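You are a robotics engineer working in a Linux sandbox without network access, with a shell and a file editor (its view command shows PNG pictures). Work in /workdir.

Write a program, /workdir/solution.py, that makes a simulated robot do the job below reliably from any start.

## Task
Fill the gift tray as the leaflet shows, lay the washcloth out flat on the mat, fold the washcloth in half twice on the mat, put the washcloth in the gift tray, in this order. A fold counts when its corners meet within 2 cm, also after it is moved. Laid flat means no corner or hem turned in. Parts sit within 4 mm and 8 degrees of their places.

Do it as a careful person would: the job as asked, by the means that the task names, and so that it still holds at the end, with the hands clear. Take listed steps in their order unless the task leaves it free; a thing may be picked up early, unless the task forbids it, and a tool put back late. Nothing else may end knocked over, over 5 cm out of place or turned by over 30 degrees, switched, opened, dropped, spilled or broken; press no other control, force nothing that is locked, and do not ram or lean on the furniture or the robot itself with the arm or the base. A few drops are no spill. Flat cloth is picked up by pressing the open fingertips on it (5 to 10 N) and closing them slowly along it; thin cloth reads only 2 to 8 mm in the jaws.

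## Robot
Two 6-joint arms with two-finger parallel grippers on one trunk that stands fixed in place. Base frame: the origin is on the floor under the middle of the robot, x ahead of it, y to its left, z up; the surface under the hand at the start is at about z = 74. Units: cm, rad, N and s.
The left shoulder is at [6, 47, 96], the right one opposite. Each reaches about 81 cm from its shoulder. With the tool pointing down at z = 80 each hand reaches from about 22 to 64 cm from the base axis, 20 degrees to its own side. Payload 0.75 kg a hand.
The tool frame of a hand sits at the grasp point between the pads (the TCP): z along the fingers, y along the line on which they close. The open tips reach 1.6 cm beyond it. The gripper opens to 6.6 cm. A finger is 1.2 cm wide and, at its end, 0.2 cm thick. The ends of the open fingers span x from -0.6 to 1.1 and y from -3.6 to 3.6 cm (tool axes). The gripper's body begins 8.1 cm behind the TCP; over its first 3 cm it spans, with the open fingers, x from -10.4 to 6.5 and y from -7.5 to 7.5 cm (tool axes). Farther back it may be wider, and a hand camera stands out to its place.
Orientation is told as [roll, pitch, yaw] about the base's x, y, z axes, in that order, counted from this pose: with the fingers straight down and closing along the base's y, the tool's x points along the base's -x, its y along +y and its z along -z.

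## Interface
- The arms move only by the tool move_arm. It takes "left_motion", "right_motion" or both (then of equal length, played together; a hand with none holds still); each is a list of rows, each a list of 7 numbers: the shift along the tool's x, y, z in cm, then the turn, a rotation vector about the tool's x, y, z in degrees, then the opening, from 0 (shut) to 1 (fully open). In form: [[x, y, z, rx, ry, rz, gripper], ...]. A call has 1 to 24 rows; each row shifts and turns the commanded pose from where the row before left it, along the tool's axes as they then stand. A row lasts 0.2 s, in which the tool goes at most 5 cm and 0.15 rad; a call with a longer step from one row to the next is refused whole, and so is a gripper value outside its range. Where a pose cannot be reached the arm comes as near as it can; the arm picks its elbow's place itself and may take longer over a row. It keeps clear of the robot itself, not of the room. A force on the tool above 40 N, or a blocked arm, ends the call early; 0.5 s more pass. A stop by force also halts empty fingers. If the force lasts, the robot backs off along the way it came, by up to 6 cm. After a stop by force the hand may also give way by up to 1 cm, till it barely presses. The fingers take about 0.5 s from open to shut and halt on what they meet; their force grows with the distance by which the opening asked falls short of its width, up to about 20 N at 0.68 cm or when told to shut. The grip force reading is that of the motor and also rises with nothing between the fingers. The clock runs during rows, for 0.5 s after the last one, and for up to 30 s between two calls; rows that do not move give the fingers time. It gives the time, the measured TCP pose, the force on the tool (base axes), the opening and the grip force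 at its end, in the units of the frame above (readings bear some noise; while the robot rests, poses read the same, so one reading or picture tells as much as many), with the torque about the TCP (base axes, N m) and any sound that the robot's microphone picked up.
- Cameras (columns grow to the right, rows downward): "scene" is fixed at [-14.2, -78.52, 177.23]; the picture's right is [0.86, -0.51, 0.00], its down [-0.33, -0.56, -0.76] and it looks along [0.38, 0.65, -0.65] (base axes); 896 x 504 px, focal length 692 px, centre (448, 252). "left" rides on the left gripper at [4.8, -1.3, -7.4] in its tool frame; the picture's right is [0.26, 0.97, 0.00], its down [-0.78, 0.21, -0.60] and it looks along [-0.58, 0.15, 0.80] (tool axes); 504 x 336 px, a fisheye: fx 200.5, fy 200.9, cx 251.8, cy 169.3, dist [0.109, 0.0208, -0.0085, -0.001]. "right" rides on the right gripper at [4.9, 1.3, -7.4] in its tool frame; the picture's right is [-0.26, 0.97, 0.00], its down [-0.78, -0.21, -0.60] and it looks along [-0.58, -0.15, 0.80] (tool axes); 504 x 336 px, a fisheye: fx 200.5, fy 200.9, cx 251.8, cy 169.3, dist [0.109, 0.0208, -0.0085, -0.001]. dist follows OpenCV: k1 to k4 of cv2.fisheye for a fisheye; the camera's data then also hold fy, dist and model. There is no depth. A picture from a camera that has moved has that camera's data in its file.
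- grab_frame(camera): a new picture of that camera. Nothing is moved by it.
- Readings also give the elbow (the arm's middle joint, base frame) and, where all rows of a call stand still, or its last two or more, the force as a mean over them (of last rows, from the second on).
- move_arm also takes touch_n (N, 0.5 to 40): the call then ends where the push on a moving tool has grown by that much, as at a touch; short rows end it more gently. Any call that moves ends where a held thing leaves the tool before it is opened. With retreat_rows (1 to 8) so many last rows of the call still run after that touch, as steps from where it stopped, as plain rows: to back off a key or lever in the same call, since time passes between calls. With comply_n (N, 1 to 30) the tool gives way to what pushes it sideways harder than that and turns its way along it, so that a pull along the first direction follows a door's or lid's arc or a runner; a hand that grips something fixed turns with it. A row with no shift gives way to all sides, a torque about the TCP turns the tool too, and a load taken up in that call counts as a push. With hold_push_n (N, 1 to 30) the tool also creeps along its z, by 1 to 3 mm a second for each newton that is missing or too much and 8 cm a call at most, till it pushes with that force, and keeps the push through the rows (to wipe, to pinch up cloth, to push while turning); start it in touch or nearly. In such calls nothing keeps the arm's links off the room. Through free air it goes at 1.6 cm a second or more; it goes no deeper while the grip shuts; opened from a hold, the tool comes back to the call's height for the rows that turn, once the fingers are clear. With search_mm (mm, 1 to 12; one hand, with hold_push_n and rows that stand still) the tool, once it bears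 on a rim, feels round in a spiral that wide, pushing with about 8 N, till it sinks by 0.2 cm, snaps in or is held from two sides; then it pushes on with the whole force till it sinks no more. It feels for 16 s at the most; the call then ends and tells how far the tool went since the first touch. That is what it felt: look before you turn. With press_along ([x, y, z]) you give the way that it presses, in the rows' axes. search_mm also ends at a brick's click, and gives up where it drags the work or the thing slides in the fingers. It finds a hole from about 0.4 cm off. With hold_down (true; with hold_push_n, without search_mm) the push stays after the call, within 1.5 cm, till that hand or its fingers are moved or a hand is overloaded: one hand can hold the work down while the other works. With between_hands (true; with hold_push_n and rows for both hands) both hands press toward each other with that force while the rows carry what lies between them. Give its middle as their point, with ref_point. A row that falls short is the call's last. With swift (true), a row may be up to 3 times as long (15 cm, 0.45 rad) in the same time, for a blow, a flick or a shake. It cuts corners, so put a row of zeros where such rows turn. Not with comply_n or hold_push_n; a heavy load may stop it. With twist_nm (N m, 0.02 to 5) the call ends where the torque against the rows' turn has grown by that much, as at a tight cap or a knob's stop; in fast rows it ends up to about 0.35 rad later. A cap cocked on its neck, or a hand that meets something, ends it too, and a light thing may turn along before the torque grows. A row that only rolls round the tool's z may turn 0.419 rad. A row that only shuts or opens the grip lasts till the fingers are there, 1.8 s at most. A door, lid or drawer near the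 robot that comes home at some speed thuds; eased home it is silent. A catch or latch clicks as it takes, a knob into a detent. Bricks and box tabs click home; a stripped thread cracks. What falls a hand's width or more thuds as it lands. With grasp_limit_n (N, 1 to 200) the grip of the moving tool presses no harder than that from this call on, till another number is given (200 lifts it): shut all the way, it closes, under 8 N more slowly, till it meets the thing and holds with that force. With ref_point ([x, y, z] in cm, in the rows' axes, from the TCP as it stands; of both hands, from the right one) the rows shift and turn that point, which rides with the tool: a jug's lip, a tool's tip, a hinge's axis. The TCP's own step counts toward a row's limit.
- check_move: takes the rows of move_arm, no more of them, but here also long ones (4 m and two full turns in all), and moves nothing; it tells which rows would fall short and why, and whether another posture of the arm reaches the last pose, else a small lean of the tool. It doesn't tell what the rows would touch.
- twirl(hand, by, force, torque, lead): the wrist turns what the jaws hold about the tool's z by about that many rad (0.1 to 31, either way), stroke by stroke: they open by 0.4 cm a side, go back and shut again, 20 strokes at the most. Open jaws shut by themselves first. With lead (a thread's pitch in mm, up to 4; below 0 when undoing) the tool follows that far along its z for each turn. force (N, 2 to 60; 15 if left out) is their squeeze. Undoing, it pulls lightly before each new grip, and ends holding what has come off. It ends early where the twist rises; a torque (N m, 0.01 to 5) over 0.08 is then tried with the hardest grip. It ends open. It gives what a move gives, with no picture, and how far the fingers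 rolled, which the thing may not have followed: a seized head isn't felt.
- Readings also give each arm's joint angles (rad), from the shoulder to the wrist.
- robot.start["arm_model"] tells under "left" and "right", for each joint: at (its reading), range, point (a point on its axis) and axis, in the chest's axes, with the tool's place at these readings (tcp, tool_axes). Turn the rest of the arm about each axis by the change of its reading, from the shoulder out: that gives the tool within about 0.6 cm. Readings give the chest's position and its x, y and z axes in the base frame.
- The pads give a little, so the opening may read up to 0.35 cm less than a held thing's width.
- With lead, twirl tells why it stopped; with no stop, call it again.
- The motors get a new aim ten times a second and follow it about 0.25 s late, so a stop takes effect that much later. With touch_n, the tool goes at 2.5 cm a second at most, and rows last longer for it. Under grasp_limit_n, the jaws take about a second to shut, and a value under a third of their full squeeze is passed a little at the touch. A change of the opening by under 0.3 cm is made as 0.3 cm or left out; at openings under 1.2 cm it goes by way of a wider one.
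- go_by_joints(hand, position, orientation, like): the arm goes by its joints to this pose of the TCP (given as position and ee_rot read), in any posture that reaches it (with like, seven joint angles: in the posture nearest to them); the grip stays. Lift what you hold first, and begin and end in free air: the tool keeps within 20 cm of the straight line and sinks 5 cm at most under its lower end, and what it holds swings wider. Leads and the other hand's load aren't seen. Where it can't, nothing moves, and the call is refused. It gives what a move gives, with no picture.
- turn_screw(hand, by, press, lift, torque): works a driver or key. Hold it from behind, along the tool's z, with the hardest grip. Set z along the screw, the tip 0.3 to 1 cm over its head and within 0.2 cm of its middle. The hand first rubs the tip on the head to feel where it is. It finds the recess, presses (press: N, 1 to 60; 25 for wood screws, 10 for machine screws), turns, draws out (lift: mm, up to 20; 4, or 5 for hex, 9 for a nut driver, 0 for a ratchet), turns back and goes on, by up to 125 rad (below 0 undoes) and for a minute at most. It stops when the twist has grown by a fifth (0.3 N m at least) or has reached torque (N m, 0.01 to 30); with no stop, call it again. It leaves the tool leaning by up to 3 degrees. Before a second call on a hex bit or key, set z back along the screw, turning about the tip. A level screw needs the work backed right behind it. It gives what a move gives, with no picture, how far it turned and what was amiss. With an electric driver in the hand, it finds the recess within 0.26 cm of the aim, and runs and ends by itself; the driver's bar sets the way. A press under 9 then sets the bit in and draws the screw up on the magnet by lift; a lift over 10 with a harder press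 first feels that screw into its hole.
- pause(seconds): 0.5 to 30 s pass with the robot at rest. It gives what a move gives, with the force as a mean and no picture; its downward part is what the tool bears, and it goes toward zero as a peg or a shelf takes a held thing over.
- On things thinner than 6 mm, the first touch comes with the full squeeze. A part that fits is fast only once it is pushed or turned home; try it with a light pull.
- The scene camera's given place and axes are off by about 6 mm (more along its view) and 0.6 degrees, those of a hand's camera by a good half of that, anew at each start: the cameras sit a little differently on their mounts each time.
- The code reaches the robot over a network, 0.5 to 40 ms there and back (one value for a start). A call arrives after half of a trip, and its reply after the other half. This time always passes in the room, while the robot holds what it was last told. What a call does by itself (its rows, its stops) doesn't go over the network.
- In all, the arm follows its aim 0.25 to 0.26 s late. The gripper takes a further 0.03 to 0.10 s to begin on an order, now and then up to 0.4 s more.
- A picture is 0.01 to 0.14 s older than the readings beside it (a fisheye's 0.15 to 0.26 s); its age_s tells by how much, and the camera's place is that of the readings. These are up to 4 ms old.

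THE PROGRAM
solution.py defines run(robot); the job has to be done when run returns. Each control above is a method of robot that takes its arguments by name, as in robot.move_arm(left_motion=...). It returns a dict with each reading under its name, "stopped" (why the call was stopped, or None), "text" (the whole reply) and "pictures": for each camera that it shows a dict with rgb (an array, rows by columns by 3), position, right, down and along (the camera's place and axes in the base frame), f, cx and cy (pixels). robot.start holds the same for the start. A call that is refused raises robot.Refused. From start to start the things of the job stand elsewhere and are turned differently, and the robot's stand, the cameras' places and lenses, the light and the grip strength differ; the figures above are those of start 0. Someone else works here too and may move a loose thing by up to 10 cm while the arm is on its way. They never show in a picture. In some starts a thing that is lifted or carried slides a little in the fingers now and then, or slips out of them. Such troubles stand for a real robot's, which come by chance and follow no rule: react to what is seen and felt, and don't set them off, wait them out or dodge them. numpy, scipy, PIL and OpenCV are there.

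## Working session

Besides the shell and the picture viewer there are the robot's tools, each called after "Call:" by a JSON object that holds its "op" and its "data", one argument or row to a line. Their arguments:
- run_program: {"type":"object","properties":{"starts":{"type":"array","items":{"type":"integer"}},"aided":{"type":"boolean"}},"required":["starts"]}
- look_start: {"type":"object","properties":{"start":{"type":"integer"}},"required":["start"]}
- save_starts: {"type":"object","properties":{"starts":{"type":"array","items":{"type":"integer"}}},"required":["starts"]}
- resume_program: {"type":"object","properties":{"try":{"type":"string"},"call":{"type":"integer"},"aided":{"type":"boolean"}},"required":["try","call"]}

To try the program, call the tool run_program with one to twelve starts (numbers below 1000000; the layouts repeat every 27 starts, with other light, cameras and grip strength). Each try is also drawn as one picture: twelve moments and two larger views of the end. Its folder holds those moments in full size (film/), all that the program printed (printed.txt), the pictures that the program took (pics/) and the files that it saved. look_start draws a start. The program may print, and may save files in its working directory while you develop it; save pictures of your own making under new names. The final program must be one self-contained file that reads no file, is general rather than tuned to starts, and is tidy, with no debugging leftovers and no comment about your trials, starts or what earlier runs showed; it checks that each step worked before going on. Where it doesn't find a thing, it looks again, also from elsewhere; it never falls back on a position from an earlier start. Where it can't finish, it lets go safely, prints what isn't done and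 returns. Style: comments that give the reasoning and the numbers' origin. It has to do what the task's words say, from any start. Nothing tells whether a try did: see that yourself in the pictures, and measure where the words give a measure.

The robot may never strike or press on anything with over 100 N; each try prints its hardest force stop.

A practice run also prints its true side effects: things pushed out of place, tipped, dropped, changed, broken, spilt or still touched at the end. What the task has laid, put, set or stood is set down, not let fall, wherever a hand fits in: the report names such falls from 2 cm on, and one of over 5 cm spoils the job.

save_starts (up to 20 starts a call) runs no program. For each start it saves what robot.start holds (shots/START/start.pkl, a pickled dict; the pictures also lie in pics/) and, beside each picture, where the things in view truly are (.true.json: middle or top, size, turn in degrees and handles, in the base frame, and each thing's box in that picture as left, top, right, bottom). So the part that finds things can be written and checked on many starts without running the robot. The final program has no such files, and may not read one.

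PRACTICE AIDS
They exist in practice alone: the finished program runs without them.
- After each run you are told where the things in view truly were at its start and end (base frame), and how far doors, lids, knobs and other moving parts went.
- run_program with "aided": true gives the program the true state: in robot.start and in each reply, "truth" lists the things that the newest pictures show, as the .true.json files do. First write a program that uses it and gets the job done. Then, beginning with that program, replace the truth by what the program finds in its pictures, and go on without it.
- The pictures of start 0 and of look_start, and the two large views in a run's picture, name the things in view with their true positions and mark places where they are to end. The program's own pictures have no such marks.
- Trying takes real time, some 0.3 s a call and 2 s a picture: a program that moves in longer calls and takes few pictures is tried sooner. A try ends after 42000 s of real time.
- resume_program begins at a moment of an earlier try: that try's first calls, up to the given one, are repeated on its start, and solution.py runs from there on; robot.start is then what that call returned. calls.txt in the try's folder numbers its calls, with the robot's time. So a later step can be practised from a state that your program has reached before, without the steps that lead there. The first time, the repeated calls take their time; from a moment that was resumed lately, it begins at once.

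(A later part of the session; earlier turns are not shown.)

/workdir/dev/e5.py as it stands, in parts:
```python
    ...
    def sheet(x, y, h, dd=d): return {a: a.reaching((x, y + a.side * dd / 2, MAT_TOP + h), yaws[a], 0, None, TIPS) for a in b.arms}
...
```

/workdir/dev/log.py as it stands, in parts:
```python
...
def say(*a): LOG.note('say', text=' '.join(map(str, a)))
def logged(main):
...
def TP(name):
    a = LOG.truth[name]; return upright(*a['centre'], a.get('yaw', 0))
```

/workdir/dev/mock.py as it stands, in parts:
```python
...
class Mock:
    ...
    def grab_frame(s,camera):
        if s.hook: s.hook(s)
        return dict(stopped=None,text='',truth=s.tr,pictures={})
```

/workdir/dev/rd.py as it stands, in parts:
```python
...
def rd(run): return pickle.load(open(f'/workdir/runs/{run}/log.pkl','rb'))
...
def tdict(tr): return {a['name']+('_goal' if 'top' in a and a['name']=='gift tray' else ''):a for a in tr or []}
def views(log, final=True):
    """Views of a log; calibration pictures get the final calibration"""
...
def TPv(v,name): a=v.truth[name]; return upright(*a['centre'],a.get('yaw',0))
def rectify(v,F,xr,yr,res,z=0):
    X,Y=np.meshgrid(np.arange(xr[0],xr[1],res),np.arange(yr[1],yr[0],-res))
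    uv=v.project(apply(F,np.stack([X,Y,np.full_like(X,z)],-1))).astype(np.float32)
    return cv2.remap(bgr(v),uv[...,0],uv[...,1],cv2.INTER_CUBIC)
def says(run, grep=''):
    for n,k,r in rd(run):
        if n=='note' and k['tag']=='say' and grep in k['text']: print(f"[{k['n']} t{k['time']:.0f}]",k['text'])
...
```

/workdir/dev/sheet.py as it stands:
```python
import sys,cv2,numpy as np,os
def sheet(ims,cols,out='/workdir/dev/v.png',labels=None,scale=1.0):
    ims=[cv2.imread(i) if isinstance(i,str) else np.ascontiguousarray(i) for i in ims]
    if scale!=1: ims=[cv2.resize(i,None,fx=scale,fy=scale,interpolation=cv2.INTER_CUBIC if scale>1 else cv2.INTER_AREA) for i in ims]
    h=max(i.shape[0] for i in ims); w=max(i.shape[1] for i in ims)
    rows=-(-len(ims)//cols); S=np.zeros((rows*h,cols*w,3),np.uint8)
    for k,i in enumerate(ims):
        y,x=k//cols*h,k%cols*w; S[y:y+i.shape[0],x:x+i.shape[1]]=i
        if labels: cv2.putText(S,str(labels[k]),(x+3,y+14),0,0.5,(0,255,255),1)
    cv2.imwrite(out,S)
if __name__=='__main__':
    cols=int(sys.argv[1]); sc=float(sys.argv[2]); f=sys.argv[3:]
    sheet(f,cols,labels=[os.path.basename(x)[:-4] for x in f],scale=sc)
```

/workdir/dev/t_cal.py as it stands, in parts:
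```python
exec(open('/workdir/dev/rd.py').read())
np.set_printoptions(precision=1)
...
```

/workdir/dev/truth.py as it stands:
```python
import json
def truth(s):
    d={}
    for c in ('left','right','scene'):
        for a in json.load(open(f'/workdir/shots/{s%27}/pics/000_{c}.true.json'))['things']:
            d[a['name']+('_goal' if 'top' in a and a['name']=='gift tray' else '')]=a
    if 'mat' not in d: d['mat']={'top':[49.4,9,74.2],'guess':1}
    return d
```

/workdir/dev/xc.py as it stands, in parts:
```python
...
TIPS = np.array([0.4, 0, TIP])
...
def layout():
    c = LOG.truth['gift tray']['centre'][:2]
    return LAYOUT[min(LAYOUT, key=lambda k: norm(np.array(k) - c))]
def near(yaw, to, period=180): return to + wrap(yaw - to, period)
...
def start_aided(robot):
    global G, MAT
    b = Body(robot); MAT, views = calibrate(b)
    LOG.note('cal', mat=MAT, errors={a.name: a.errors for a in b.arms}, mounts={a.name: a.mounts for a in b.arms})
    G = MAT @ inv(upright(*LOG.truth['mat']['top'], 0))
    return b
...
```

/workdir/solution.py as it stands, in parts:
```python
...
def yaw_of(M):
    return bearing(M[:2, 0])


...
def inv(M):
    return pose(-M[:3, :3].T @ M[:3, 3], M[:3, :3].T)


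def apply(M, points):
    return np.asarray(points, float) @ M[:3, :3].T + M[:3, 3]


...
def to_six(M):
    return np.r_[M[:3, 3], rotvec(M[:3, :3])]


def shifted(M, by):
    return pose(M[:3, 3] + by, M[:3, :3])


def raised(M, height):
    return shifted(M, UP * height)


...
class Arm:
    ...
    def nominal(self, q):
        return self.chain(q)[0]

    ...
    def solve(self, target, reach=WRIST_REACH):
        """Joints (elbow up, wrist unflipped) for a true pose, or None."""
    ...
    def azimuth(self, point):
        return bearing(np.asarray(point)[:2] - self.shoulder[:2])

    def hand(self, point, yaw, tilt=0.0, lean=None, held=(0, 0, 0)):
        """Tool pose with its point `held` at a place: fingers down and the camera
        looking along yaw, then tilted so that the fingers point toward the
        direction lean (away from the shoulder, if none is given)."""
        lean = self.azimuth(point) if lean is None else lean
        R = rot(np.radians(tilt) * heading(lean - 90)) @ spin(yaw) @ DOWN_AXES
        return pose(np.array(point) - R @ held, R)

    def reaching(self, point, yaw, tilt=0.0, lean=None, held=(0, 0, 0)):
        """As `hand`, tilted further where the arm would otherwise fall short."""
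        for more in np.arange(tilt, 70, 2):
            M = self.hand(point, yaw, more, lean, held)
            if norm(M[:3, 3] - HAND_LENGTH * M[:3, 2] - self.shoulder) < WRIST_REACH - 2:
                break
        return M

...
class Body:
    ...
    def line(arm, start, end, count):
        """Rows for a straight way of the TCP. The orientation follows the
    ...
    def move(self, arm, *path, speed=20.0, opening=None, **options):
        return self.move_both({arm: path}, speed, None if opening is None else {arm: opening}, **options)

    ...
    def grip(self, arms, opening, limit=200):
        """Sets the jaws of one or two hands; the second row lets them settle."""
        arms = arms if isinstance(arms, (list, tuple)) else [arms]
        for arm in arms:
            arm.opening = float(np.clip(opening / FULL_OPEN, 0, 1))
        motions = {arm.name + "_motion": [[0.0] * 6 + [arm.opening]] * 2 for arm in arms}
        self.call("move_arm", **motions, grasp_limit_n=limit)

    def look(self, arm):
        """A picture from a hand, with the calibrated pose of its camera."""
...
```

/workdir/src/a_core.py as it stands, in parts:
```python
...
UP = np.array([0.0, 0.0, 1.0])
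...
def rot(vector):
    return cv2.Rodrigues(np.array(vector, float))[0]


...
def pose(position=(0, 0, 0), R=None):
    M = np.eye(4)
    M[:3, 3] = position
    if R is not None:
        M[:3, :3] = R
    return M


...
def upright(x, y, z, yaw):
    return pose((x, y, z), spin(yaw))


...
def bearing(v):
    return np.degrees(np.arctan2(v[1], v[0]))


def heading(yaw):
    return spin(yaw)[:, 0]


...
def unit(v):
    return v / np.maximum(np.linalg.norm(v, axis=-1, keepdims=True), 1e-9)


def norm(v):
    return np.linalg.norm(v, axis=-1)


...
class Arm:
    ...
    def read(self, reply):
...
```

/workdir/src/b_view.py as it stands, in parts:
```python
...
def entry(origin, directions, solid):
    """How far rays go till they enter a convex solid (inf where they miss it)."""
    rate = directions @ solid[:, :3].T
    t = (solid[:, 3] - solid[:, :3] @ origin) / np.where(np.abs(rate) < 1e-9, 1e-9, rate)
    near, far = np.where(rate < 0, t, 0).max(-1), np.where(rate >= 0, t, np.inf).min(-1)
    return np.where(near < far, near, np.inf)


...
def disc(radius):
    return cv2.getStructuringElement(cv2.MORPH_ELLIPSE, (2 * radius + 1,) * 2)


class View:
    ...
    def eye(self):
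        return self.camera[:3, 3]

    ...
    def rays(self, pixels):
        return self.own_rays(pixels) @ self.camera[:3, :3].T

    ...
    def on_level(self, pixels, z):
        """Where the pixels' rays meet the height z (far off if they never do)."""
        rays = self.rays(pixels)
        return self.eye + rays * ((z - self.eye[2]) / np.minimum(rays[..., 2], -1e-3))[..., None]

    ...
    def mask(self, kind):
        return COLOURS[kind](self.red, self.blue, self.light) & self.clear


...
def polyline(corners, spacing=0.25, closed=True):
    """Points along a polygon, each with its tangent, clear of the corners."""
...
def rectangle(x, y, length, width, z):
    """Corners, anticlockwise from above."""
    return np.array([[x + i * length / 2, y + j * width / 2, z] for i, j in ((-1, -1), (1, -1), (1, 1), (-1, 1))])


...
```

View /workdir/dev/v.png

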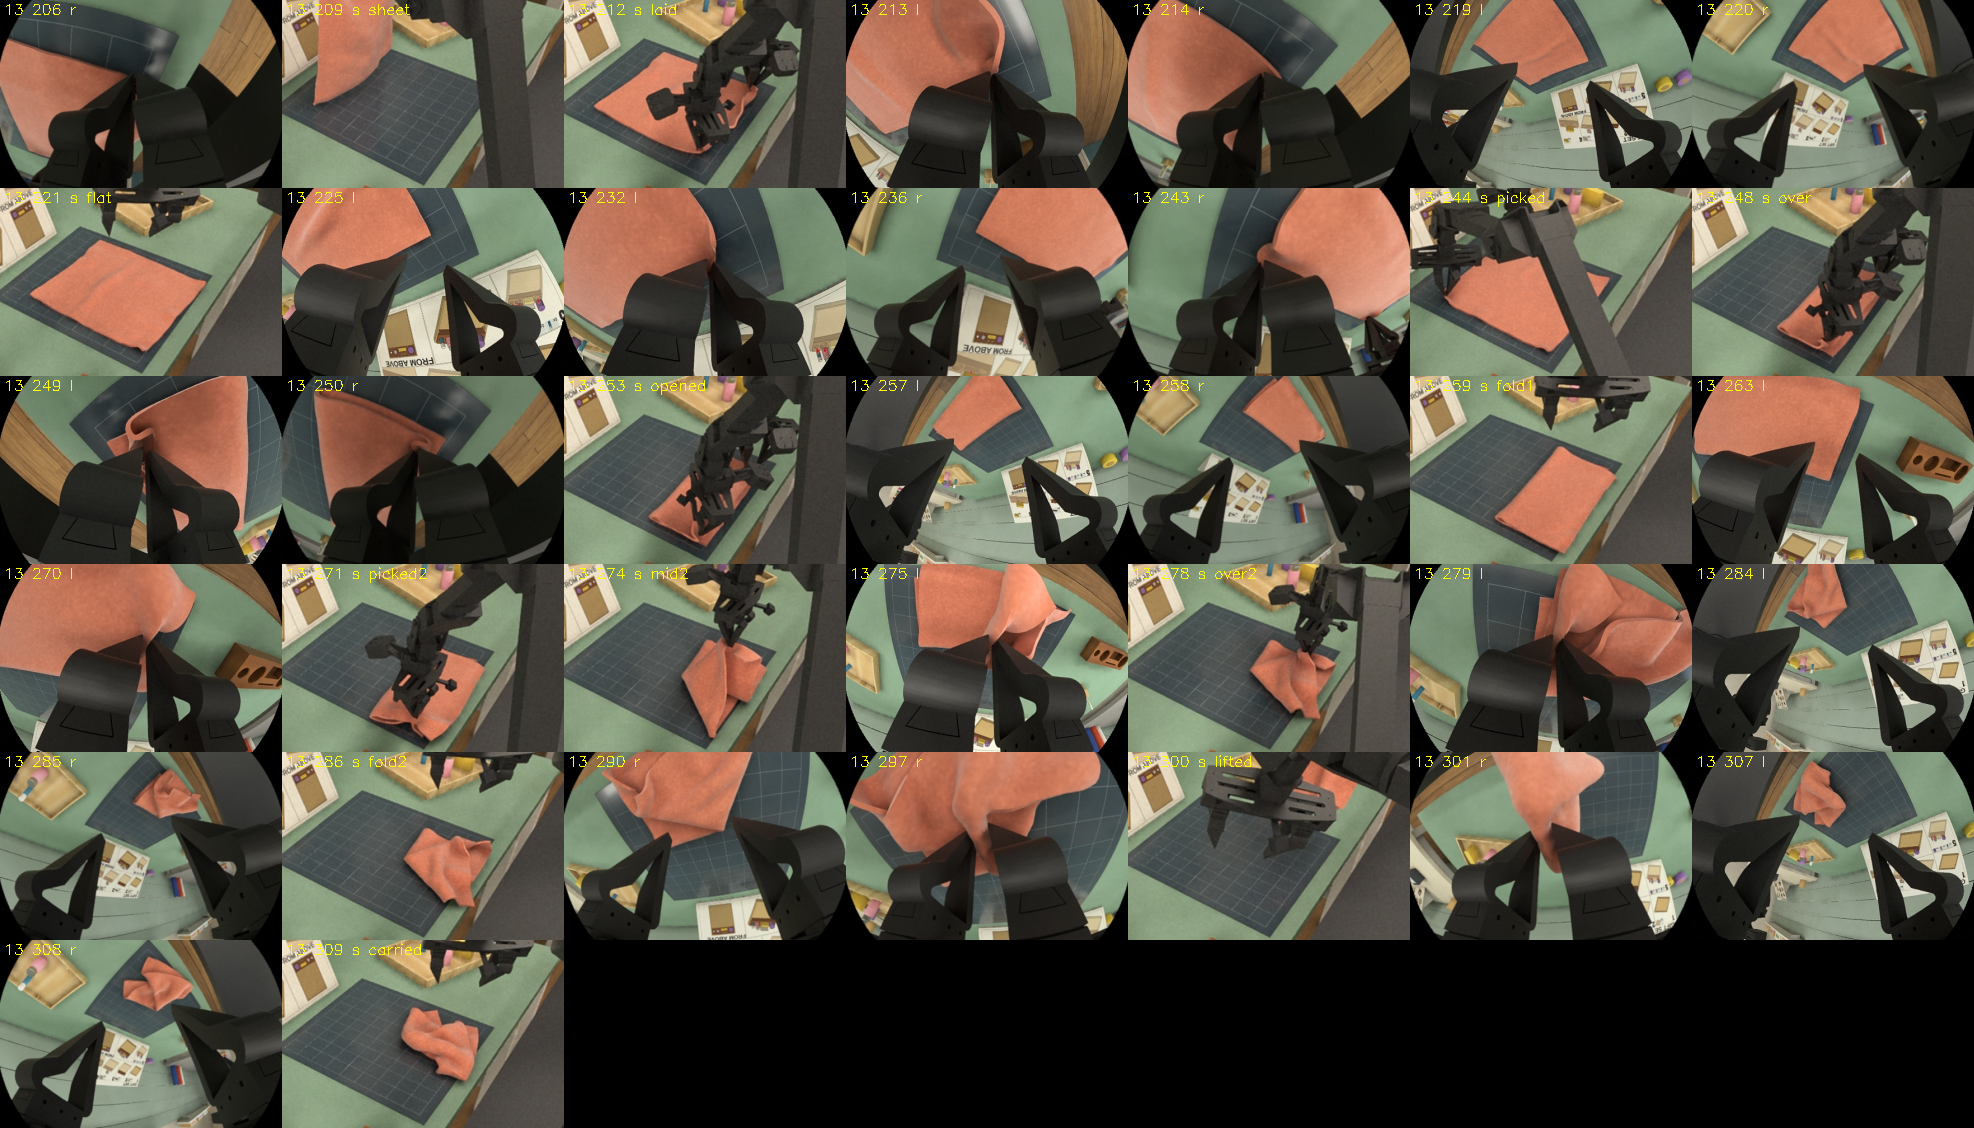

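```bash
cd /workdir
cat > dev/e6.py <<'E'
import re
def main(robot):
    b = start_aided(robot); L, R = b.arms; lay = layout()
    if lay == 3:
        b.move(R, R.reaching((35, -50, 104), 0, 0))
        b.move(L, L.reaching((38, 20, 90), 0, 0))
        for y in (40, 12, -8):
            for z in (74.6, 77, 81):
                for tilt, lean in ((0, 0), (20, 180), (15, -60)):
                    if (z != 74.6 and (y != 12 or tilt)): continue
                    out = []
                    for yaw in range(-180, 180, 30):
                        M = L.hand((33, y, z), yaw, tilt, lean, TIPS); q = L.solve(M)
                        if q is None: out.append('--'); continue
                        rows = [r for r in b.line(L, L.aim, q, 4)]; N = L.nominal(q)
                        rows += [np.r_[N[:3, :3].T @ [-0.75, 0, 0], 0, 0, 0]] * 20
                        r = robot.check_move(left_motion=[[*map(float, w[:3]), *map(float, np.degrees(w[3:])), 0.6] for w in rows])
                        if yaw == 0 and y == 40 and not tilt: say(r['text'][:600])
                        m = re.search(r'rows? (\d+)', r['text'])
                        out.append('%.1f' % (33 - 0.75 * (int(m.group(1)) - 5)) + ('b' if 'body' in r['text'] else '?') if m else 'ok')
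                    say(y, z, tilt, lean, ' '.join(out))
    T = G @ TP('gift tray'); d = np.array([0, -1.0, 0])
    # grip the wall where the line through the middle along d leaves the tray
    loc = T[:3, :3].T @ d; s = min(10.3 / abs(loc[0] + 1e-9), 13.5 / abs(loc[1] + 1e-9)); p = loc * s
    along = 90 if abs(abs(p[0]) - 10.3) < 1e-3 else 0
    P = apply(T, p); P[2] = 75.1; yaw = near(yaw_of(T) + along, R.azimuth(P))
    M = R.reaching(P, yaw, 0, None, TIPS)
    b.move(R, raised(M, 12), opening=2.4); b.look(R); b.move(R, M, speed=10); b.grip(R, 0); say('w', R.width, R.force)
    b.move(R, shifted(M, d * 12), speed=6, free=False); say('F', R.force, (R.tool - shifted(M, d * 12))[:3, 3]); b.look(R)
    b.grip(R, 2.4); b.move(R, raised(shifted(M, d * 12), 15)); b.look(R); b.robot.grab_frame(camera='scene')
    say(to_six(inv(T) @ G @ TP('gift tray')))
run = logged(main)
E
cat src/*.py dev/log.py dev/xc.py dev/e6.py > solution.py
```

```text
(no output)
```

Call:
{"op": "run_program", "data": {
  "starts": [3,7],
  "aided": true
}}

```text
start 3: the program ran to its end; ended at 42 s after 142 calls; force stops 0; side effects: none; picture: runs/008_start3/film.png
truly, at the start (base frame, cm): gift tray middle [38.8, -28.6, 75.3], turned -154.0 degrees; wooden insert middle [25.4, 30.3, 75.5], turned -87.0 degrees; lavender candle middle [31.5, -23.9, 77.2], turned -154.0 degrees; bath salts bottle middle [43.1, -27.1, 78.2], turned -154.0 degrees; lip balm middle [35.0, -31.1, 77.8], turned -154.0 degrees; honey soap middle [39.1, -20.1, 77.1], turned -146.0 degrees; gift card middle [34.7, 33.5, 78.3], turned -125.0 degrees; washcloth middle [44.3, 29.6, 76.3], its own corners [[43.4, 30.3, 74.2], [37.9, 20.5, 74.5], [51.1, 32.6, 74.9], [52.9, 37.0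, 74.3]], 25% lying open; mat top [39.4, -1.0, 74.2], turned -90.0 degrees; gift tray top [37.4, -25.6, 74.7], turned -154.0 degrees; card rest middle [34.7, 33.5, 75.3], turned -125.0 degrees
truly, at the end (base frame, cm): gift tray middle [39.0, -40.2, 75.2], turned -154.0 degrees; wooden insert middle [25.4, 30.3, 75.5], turned -87.0 degrees; lavender candle middle [31.7, -35.5, 77.0], turned -154.0 degrees; bath salts bottle middle [43.3, -38.7, 78.1], turned -154.0 degrees; lip balm middle [35.2, -42.8, 77.7], turned -154.0 degrees; honey soap middle [39.3, -31.7, 76.9], turned -146.0 degrees; gift card middle [34.7, 33.5, 78.3], turned -125.0 degrees; washcloth middle [44.3, 29.6, 76.3], its own corners [[43.4, 30.3, 74.2], [37.9, 20.5, 74.5], [51.1, 32.6, 74.9], [52.9, 37.0, 74.3]], 25% lying open; mat top [39.4, -1.0, 74.2], turned -90.0 degrees; gift tray top [37.5, -37.2, 74.5], turned -154.0 degrees; card rest middle [34.7, 33.5, 75.3], turned -125.0 degrees
sim 41.5 real 166 cpu 5

start 7: the program ran to its end; ended at 40 s after 37 calls; force stops 0; side effects: none; picture: runs/008_start7/film.png
truly, at the start (base frame, cm): gift tray middle [44.0, -43.5, 75.4], turned -1.0 degrees; wooden insert middle [24.0, 8.3, 75.5], turned -84.0 degrees; lavender candle middle [48.4, -51.1, 77.1], turned -1.0 degrees; bath salts bottle middle [39.6, -43.0, 78.3], turned -1.0 degrees; lip balm middle [48.6, -43.1, 77.9], turned -1.0 degrees; honey soap middle [39.9, -50.9, 77.0], turned 7.0 degrees; gift card middle [35.6, 15.7, 78.3], turned -111.0 degrees; washcloth middle [48.3, 18.1, 76.1], its own corners [[45.8, 19.3, 74.3], [45.1, 6.4, 75.4], [58.5, 16.5, 74.3], [54.4, 26.9, 74.3]], 32% lying open; mat top [39.4, -21.0, 74.2], turned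 -90.0 degrees; gift tray top [44.0, -46.8, 74.6], turned -1.0 degrees; card rest middle [35.6, 15.7, 75.3], turned -111.0 degrees; leaflet middle [71.9, -18.5, 87.3], turned -92.0 degrees
truly, at the end (base frame, cm): gift tray middle [44.0, -55.1, 75.2], turned 0.0 degrees; wooden insert middle [24.0, 8.3, 75.5], turned -84.0 degrees; lavender candle middle [48.4, -62.6, 77.0], turned -1.0 degrees; bath salts bottle middle [39.5, -54.6, 78.1], turned -1.0 degrees; lip balm middle [48.5, -54.6, 77.7], turned 0.0 degrees; honey soap middle [39.9, -62.6, 76.9], turned 8.0 degrees; gift card middle [35.6, 15.7, 78.3], turned -111.0 degrees; washcloth middle [48.3, 18.1, 76.1], its own corners [[45.8, 19.3, 74.3], [45.1, 6.4, 75.4], [58.5, 16.5, 74.3], [54.4, 26.9, 74.3]], 32% lying open; mat top [39.4, -21.0, 74.2], turned -90.0 degrees; gift tray top [43.9, -58.4, 74.5], turned 0.0 degrees; card rest middle [35.6, 15.7, 75.3], turned -111.0 degrees
sim 39.5 real 119 cpu 4
```

```bash
cd /workdir && python3 -c "
exec(open('dev/rd.py').read())
says('008_start3'); says('008_start7')
log=rd('008_start7'); V=views(log)
ims=[rectify(v,np.eye(4),(-10,100),(-100,80),0.3,74) for v in (V[1],V[0],V[-1])]
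sheet(ims,3)
" | cut -c1-420
```

```text
[33 t27] left hand would fall short: row 18, 19, 20, 21, 22, 23, 24 (row 18: the arm would meet the robot's body; short by 0.8 cm and 0.0 rad; no clear posture reaches the last pose from here)
[38 t27] 40 74.6 0 0 27.8b 24.0b 24.8b 24.8b 24.8b 23.2b 23.2b 23.2b 24.8b 24.8b 24.8b 27.8b
[50 t27] 40 74.6 20 180 21.8b 21.0b 22.5b 21.8b 22.5b 21.0b 18.8b 21.0b 22.5b 21.8b 22.5b 21.8b
[61 t27] 40 74.6 15 -60 30.8b -- 27.0b 27.0b 27.0b 25.5b 25.5b 24.0b 26.2b 27.0b 27.0b 30.0b
[72 t27] 12 74.6 0 0 21.8b 23.2b 24.8b 25.5b 25.5b 23.2b 24.0b 23.2b 24.8b 25.5b -- 24.0b
[84 t27] 12 74.6 20 180 19.5b 21.0b 22.5b 21.8b 22.5b 21.0b 18.8b 21.0b 22.5b 21.8b 22.5b 21.0b
[96 t27] 12 74.6 15 -60 30.0b 25.5b 27.0b 27.0b 27.0b 25.5b 25.5b 24.0b 27.0b 27.0b 27.0b 30.0b
[107 t27] 12 77 0 0 21.8b 23.2b 24.8b 24.0b 24.8b 23.2b 21.0b 23.2b 24.8b 24.0b -- 24.0b
[118 t27] 12 81 0 0 19.5b 21.0b 22.5b 22.5b 22.5b 21.0b 19.5b 21.0b 22.5b 22.5b -- 21.8b
[118 t27] -8 74.6 0 0 -- -- -- -- -- -- -- -- -- -- -- --
[118 t27] -8 74.6 20 180 -- -- -- -- -- -- -- -- -- -- -- --
[129 t27] -8 74.6 15 -60 30.8b 25.5b 27.0b 27.0b 27.0b 25.5b 25.5b 24.0b 27.0b 27.0b -- 30.0b
[134 t34] w 0.55 [0.8 0.2 4.6]
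[135 t37] F [-1.9  1.5 -0.9] [ 0.09  0.42 -0.13]
[142 t42] [ 4.91 10.51 -0.1   0.    0.    0.  ]
[29 t31] w 0.56 [ 2.2 -0.9  4.7]
[30 t34] F [-2.9  4.6  1.2] [ 0.06  0.45 -0.15]
[37 t40] [  0.2  -11.6   -0.2    0.     0.     0.02]
```

View /workdir/dev/v.png

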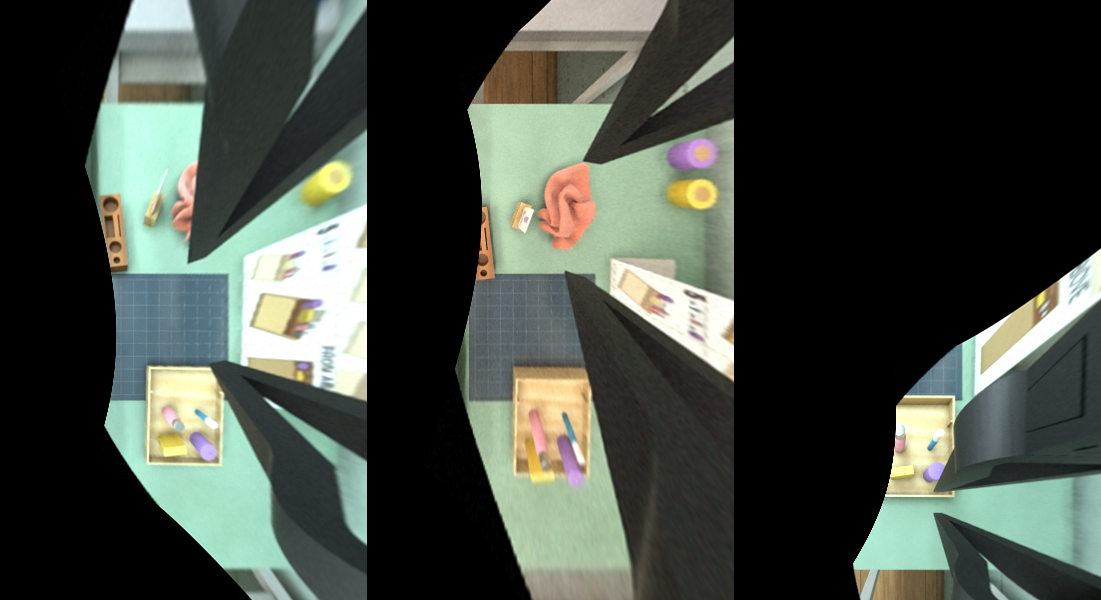

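```bash
cd /workdir
python3 -c "
exec(open('dev/rd.py').read())
from truth import truth
print([(s,truth(s)['card rest']['centre'][:2],truth(s)['card rest']['yaw']) for s in range(27) if 'card rest' in truth(s) and truth(s)['card rest']['centre'][0]<31])
print([(s,truth(s)['wooden insert']['centre'][0]) for s in range(27) if truth(s)['wooden insert']['centre'][0]<27.5])
ims=[]
for run,sel in (('005_start0',[('bath salts bottle',17),('bath salts bottle',23),('lip balm',17),('lavender candle',17),('honey soap',17),('card rest',26)]),('005_start3',[('bath salts bottle',17),('bath salts bottle',21),('lip balm',17),('lavender candle',23),('card rest',24),('card rest',26)])):
    log=rd(run); V=views(log); cal=[k for n,k,r in log if n=='note' and k['tag']=='cal'][0]
    G=cal['mat']@inv(upright(*V[-1].truth['mat']['top'],0))
    for name,i in sel:
        v=V[i]; T=G@TPv(v,name); c=T[:3,3]+(UP*2.6 if 'rest' in name else 0); d=unit((v.eye-c)*[1,1,0]); 
        if 'rest' in name: d=T[:3,1]*np.sign(T[:3,1]@d)
        F=pose(c,np.c_[np.cross(UP,d),UP,d]); im=rectify(v,F,(-4,4),(-5.5,5.5),0.03)
        for z in range(-5,6): cv2.line(im,(0,int((5.5-z)/0.03)),(12,int((5.5-z)/0.03)),(0,0,255),1)
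        for x in range(-3,4): cv2.line(im,(int((4+x)/0.03),0),(int((4+x)/0.03),12),(0,0,255),1)
        ims.append(im); print(name,np.degrees(np.arcsin(unit(v.eye-c)[2])).round(),end='; ')
sheet(ims,6)
"
```

```text
[(6, [21.9, 31.3], -100.0), (14, [29.5, 41.1], -71.0), (23, [27.8, 49.8], -55.0)]
[(0, 23.1), (2, 23.2), (3, 25.4), (7, 24.0), (9, 27.3), (10, 25.6), (11, 22.9), (15, 24.6), (17, 24.7), (18, 24.6), (19, 24.8), (20, 23.4), (22, 24.1), (25, 25.2), (26, 26.9)]
bath salts bottle 50.0; bath salts bottle 56.0; lip balm 64.0; lavender candle 73.0; honey soap 56.0; card rest 53.0; bath salts bottle 51.0; bath salts bottle 45.0; lip balm 68.0; lavender candle 76.0; card rest 73.0; card rest 46.0; 
```

View /workdir/dev/v.png

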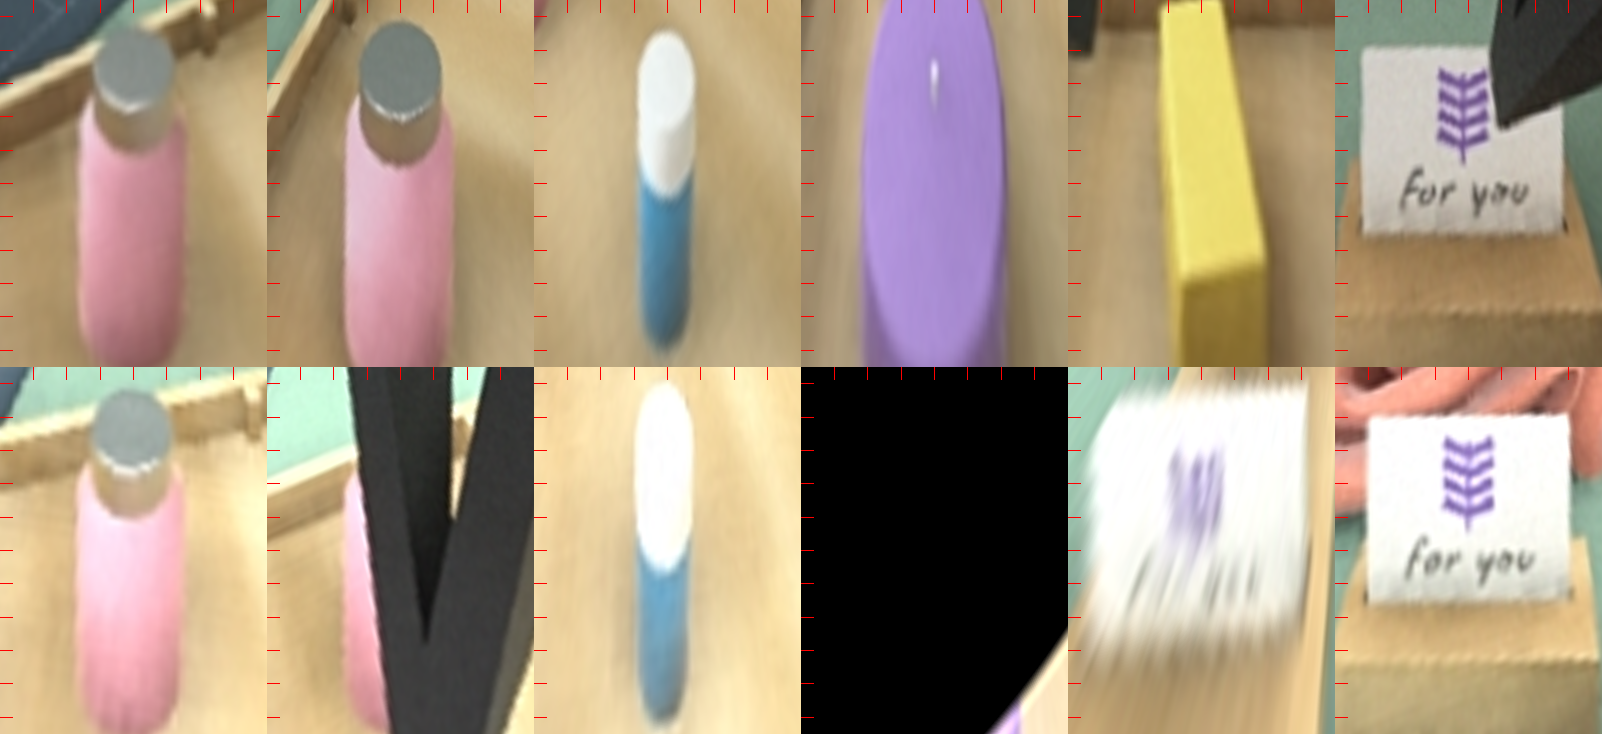

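```bash
cd /workdir && cat > src/c_shapes.py <<'E'


# ---------------------------------------------------------------------------
# The things' shapes, measured in close pictures. Each has its origin in the
# middle of its foot, x along its length.
# ---------------------------------------------------------------------------

def ring(x, y, radius, z, count=32):
    """Points of a circle, each with its tangent."""
    angles = np.arange(count) * 2 * np.pi / count
    cos, sin, zero = np.cos(angles), np.sin(angles), np.zeros(count)
    return np.c_[x + radius * cos, y + radius * sin, zero + z, -sin, cos, zero]


def lattice(low, high, spacing=0.6):
    axes = [np.linspace(a, b, int((b - a) / spacing) + 2) for a, b in zip(low, high)]
    return np.stack(np.meshgrid(*axes), -1).reshape(-1, 3)


def box_solid(low, high):
    return np.r_[np.c_[np.eye(3), high], np.c_[-np.eye(3), -np.array(low)]]


class Block:
    """A box-shaped part: its solid, points that fill it, its corners and edges."""

    def __init__(self, colour, length, width, height, x=0.0, y=0.0):
        foot, top = (rectangle(x, y, length, width, z) for z in (0.0, height))
        self.colour, self.corners = colour, np.r_[foot, top]
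        self.solid, self.points = box_solid(foot[0], top[2]), lattice(foot[0], top[2])
        self.lines = np.vstack([polyline(foot), polyline(top)] + [polyline(pair, closed=False) for pair in zip(foot, top)])

    def edges(self, eye):
        return self.lines


class Drum:
    """A round part; the edges of its sides depend on where it is seen from."""

    def __init__(self, colour, diameter, low, high):
        self.colour, self.radius, self.ends = colour, diameter / 2, (low, high)
        self.rims = np.vstack([ring(0, 0, self.radius, z) for z in self.ends])
        self.corners = self.rims[:, :3]
        sides = np.c_[ring(0, 0, 1, 0, 16)[:, :3], np.full(16, 0.98 * self.radius)]
        self.solid = np.r_[sides, [[0, 0, 1, high], [0, 0, -1, -low]]]
        self.points = np.vstack([ring(0, 0, radius, z, 16)[:, :3] for z in np.linspace(low, high, 8)
                                 for radius in (self.radius, self.radius / 2)])

    def edges(self, eye):
        half = np.degrees(np.arccos(min(1.0, self.radius / (norm(eye[:2]) + 1e-9))))
        feet = [self.radius * heading(bearing(eye) + turn) for turn in (half, -half)]
        return np.vstack([self.rims] + [polyline([foot + UP * z for z in self.ends], 0.2, False) for foot in feet])


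class Shape:
    """`parts` are convex; `lines` are edges beyond (or, with own_edges off, in place
    of) theirs. `period` is the turn after which it looks the same, 0 if round."""

    def __init__(self, name, parts, period, lines=(), own_edges=True, topples=False):
        self.name, self.parts, self.period = name, parts, period
        self.lines, self.own_edges = list(lines), own_edges
        self.points = np.vstack([part.points for part in parts])
        self.low, self.high = self.points.min(0), self.points.max(0)
        self.size, self.middle = self.high - self.low, (self.low + self.high) / 2
        # The ways in which it can rest, each with its middle over the origin.
        turns = [(0, 0, 0)] + [(90, 0, 0), (180, 0, 0)] * topples + [(0, 90, 0)] * (topples and period > 0)
        self.stances = []
        for turn in turns:
            R = rot(np.radians(turn))
            self.stances.append(pose(UP * (np.abs(R) @ self.size)[2] / 2 - R @ self.middle, R))

    def edges(self, eye):
        return np.vstack([part.edges(eye) for part in self.parts if self.own_edges] + self.lines)


TRAY_FLOOR, TRAY_RIM, INSERT_TOP, POCKET_DEPTH = 0.5, 2.4, 3.0, 1.6
TRAY = Shape("tray", [Block("wood", 21.2, 27.6, TRAY_FLOOR)]
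             + [Block("wood", 0.6, 27.6, TRAY_RIM, x=x) for x in (-10.3, 10.3)]
             + [Block("wood", 21.2, 0.6, TRAY_RIM, y=y) for y in (-13.5, 13.5)]
             + [Block("wood", 0.6, 0.6, TRAY_RIM, x, 6.9) for x in (-9.7, 9.7)], 180, own_edges=False,
             lines=[polyline(rectangle(0, 0, *size), 0.4)
                    for size in ((21.2, 27.6, 0), (21.2, 27.6, TRAY_RIM), (20.0, 26.4, TRAY_RIM))])
CANDLE = Shape("candle", [Drum("purple", 4.2, 0, 5.0)], 0, topples=True)
BOTTLE = Shape("bottle", [Drum("pink", 3.2, 0, 5.5), Drum(None, 2.4, 6.0, 7.2)], 0, topples=True)
BALM = Shape("lip balm", [Drum("blue", 1.6, 0, 4.6), Drum("white", 1.7, 4.6, 6.4)], 0, topples=True)
SOAP = Shape("soap", [Block("yellow", 6.0, 2.2, 4.8)], 180, topples=True)
CARD = Shape("card", [Block("white", 6.0, 0.2, 7.0)], 180)
REST = Shape("card rest", [Block("wood", 7.4, 3.2, 2.6)], 180)
# Where the leaflet puts the parts: the insert behind the tray's two stops with
# its slot toward the end wall, and the gifts in the pockets of the insert.
BAY = pose((0, 10.2, TRAY_FLOOR))
POCKETS = {CARD: (-1.07, 1.65), SOAP: (-1.07, -1.0), CANDLE: (-7.16, 0.0), BOTTLE: (4.58, 0.0), BALM: (8.25, 0.0)}
INSERT = Shape("insert", [Block("walnut", 19.8, 5.8, INSERT_TOP)], 360, lines=[
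    polyline(rectangle(*POCKETS[CARD], 6.15, 0.35, INSERT_TOP)),
    polyline(rectangle(*POCKETS[SOAP], 6.15, 2.35, INSERT_TOP)),
    *(ring(*POCKETS[shape], radius, INSERT_TOP) for shape, radius in ((CANDLE, 2.175), (BOTTLE, 1.68), (BALM, 0.93)))])
E
cat >> dev/rd.py <<'E'
TN={'tray':'gift tray','insert':'wooden insert','candle':'lavender candle','bottle':'bath salts bottle','lip balm':'lip balm','soap':'honey soap','card':'gift card','card rest':'card rest'}
SHAPES=[TRAY,INSERT,CANDLE,BOTTLE,BALM,SOAP,CARD,REST]
def calG(log):
    cal=[k for n,k,r in log if n=='note' and k['tag']=='cal'][0]
    for n,k,r in log:
        t=tdict(r.get('truth'))
        if 'mat' in t: return cal['mat']@inv(upright(*t['mat']['top'],0))
def truepose(tr,sh,G):
    a=tr[TN[sh.name]]; return G@upright(*a['centre'],a['yaw'])@pose((0,0,-a['size'][2]/2))
E
cat > dev/col.py <<'E'
exec(open('/workdir/dev/rd.py').read())
from collections import defaultdict
D=defaultdict(list)
for run in ['005_start0','005_start3','008_start3','008_start7']+[f'007_start{s}' for s in (1,2,13,16,18,20,22,26,4,24)]:
    log=rd(run); G=calG(log); V=views(log); V=V[:28] if '005' in run else V[:12]
    for v in V:
        P={sh:truepose(v.truth,sh,G) for sh in SHAPES if TN[sh.name] in v.truth}
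        px=v.pixels[::2,::2][cv2.erode(np.uint8(v.clear),disc(3))[::2,::2]>0]
        def label(px):
            R=v.rays(px); best=np.full(len(px),np.inf); lab=np.full(len(px),'',object)
            for sh,M in P.items():
                if norm(M[:3,3]-v.eye)>55: continue
                o=apply(inv(M),v.eye); d=R@M[:3,:3]; sel=np.where(np.isfinite(entry(o,d,box_solid(sh.low,sh.high))))[0]
                for p in sh.parts:
                    t=entry(o,d[sel],p.solid); k=t<best[sel]; best[sel[k]]=t[k]; lab[sel[k]]=f'{sh.name}:{p.colour}'
            return lab
        lab=label(px); ok=lab!=''; px,lab=px[ok],lab[ok]
        ok=np.all([label(px+d)==lab for d in ((2,0),(-2,0),(0,2),(0,-2))],0); px,lab=px[ok],lab[ok]
        for l in set(lab):
            q=px[lab==l]; q=q[np.random.permutation(len(q))[:60]]; D[l].append(np.c_[v.red[q[:,1],q[:,0]],v.blue[q[:,1],q[:,0]],v.light[q[:,1],q[:,0]],v.smooth[q[:,1],q[:,0]]])
        fl=v.on_level(v.pixels,74)
        for kind in ('table','mat','cloth'):
            m=cv2.erode(cv2.morphologyEx(np.uint8(v.mask(kind)),cv2.MORPH_CLOSE,disc(3)),disc(3))>0; m&=(abs(fl[...,0]-42)<24)&(abs(fl[...,1])<60)
            q=v.pixels[m]; q=q[np.random.permutation(len(q))[:100]]; D[kind].append(np.c_[v.red[q[:,1],q[:,0]],v.blue[q[:,1],q[:,0]],v.light[q[:,1],q[:,0]],v.smooth[q[:,1],q[:,0]]])
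D={k:np.vstack(a) for k,a in D.items()}; pickle.dump(D,open('/workdir/dev/col.pkl','wb'))
im=np.full((760,1500,3),255,np.uint8); cols=[(0,0,255),(0,160,0),(255,0,0),(0,200,200),(200,0,200),(200,200,0),(0,0,0),(0,120,255),(120,120,120),(120,0,60),(0,60,120),(100,200,100),(200,120,255),(60,100,0)]
for (k,a),c in zip(sorted(D.items()),cols):
    a=a[np.random.permutation(len(a))[:1500]]
    for p in a:
        cv2.circle(im,(int(330+p[0]*350),int(330-p[1]*350)),1,c,-1); cv2.circle(im,(int(1080+p[0]*350),int(200-p[2]*250)),1,c,-1)
for i,((k,a),c) in enumerate(zip(sorted(D.items()),cols)): cv2.putText(im,k,(5,440+22*i),0,0.6,c,2); print(k,len(a),np.percentile(a[:,:3],[3,50,97],axis=0).T.ravel(),'sat',(a[:,3:].max(1)>250).mean().round(2))
for g in np.arange(-1,1.1,0.2): cv2.line(im,(int(330+g*350),0),(int(330+g*350),760),(220,220,220),1); cv2.line(im,(0,int(330-g*350)),(750,int(330-g*350)),(220,220,220),1)
cv2.imwrite('/workdir/dev/v.png',im)
E
python3 dev/col.py
```

```text
bottle:None 2606 [ 0.12  0.19  0.34 -0.11  0.08  0.14 -0.38 -0.15  0.31] sat 0.07
bottle:pink 4043 [ 0.25  0.51  0.6   0.07  0.19  0.22 -0.48 -0.08  0.17] sat 0.32
candle:purple 4542 [ 0.35  0.4   0.48  0.28  0.5   0.56 -0.83 -0.24  0.04] sat 0.23
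card rest:wood 5005 [ 0.28  0.35  0.39 -0.3  -0.22 -0.13 -0.75 -0.17  0.07] sat 0.02
card:white 4332 [ 0.14  0.21  0.32 -0.05  0.09  0.3  -0.39  0.13  0.43] sat 0.19
cloth 14631 [ 0.47  0.64  0.81 -0.14 -0.04  0.08 -1.11 -0.43 -0.06] sat 0.05
insert:walnut 4618 [ 0.41  0.53  0.72 -0.6  -0.23 -0.05 -1.66 -0.6  -0.25] sat 0.0
lip balm:blue 1319 [-0.46 -0.26  0.12  0.08  0.3   0.36 -0.62 -0.29 -0.02] sat 0.0
lip balm:white 1852 [0.14 0.19 0.28 0.06 0.12 0.17 0.02 0.23 0.5 ] sat 0.61
mat 19800 [-0.    0.05  0.11  0.18  0.22  0.25 -0.9  -0.64 -0.36] sat 0.0
soap:yellow 4857 [ 0.17  0.29  0.43 -0.78 -0.57 -0.22 -0.43  0.09  0.42] sat 0.28
table 20000 [-0.02 -0.    0.02 -0.03  0.    0.02 -0.31  0.    0.16] sat 0.02
tray:wood 5460 [ 0.21  0.32  0.4  -0.29 -0.15 -0.04 -0.57 -0.02  0.23] sat 0.16
```

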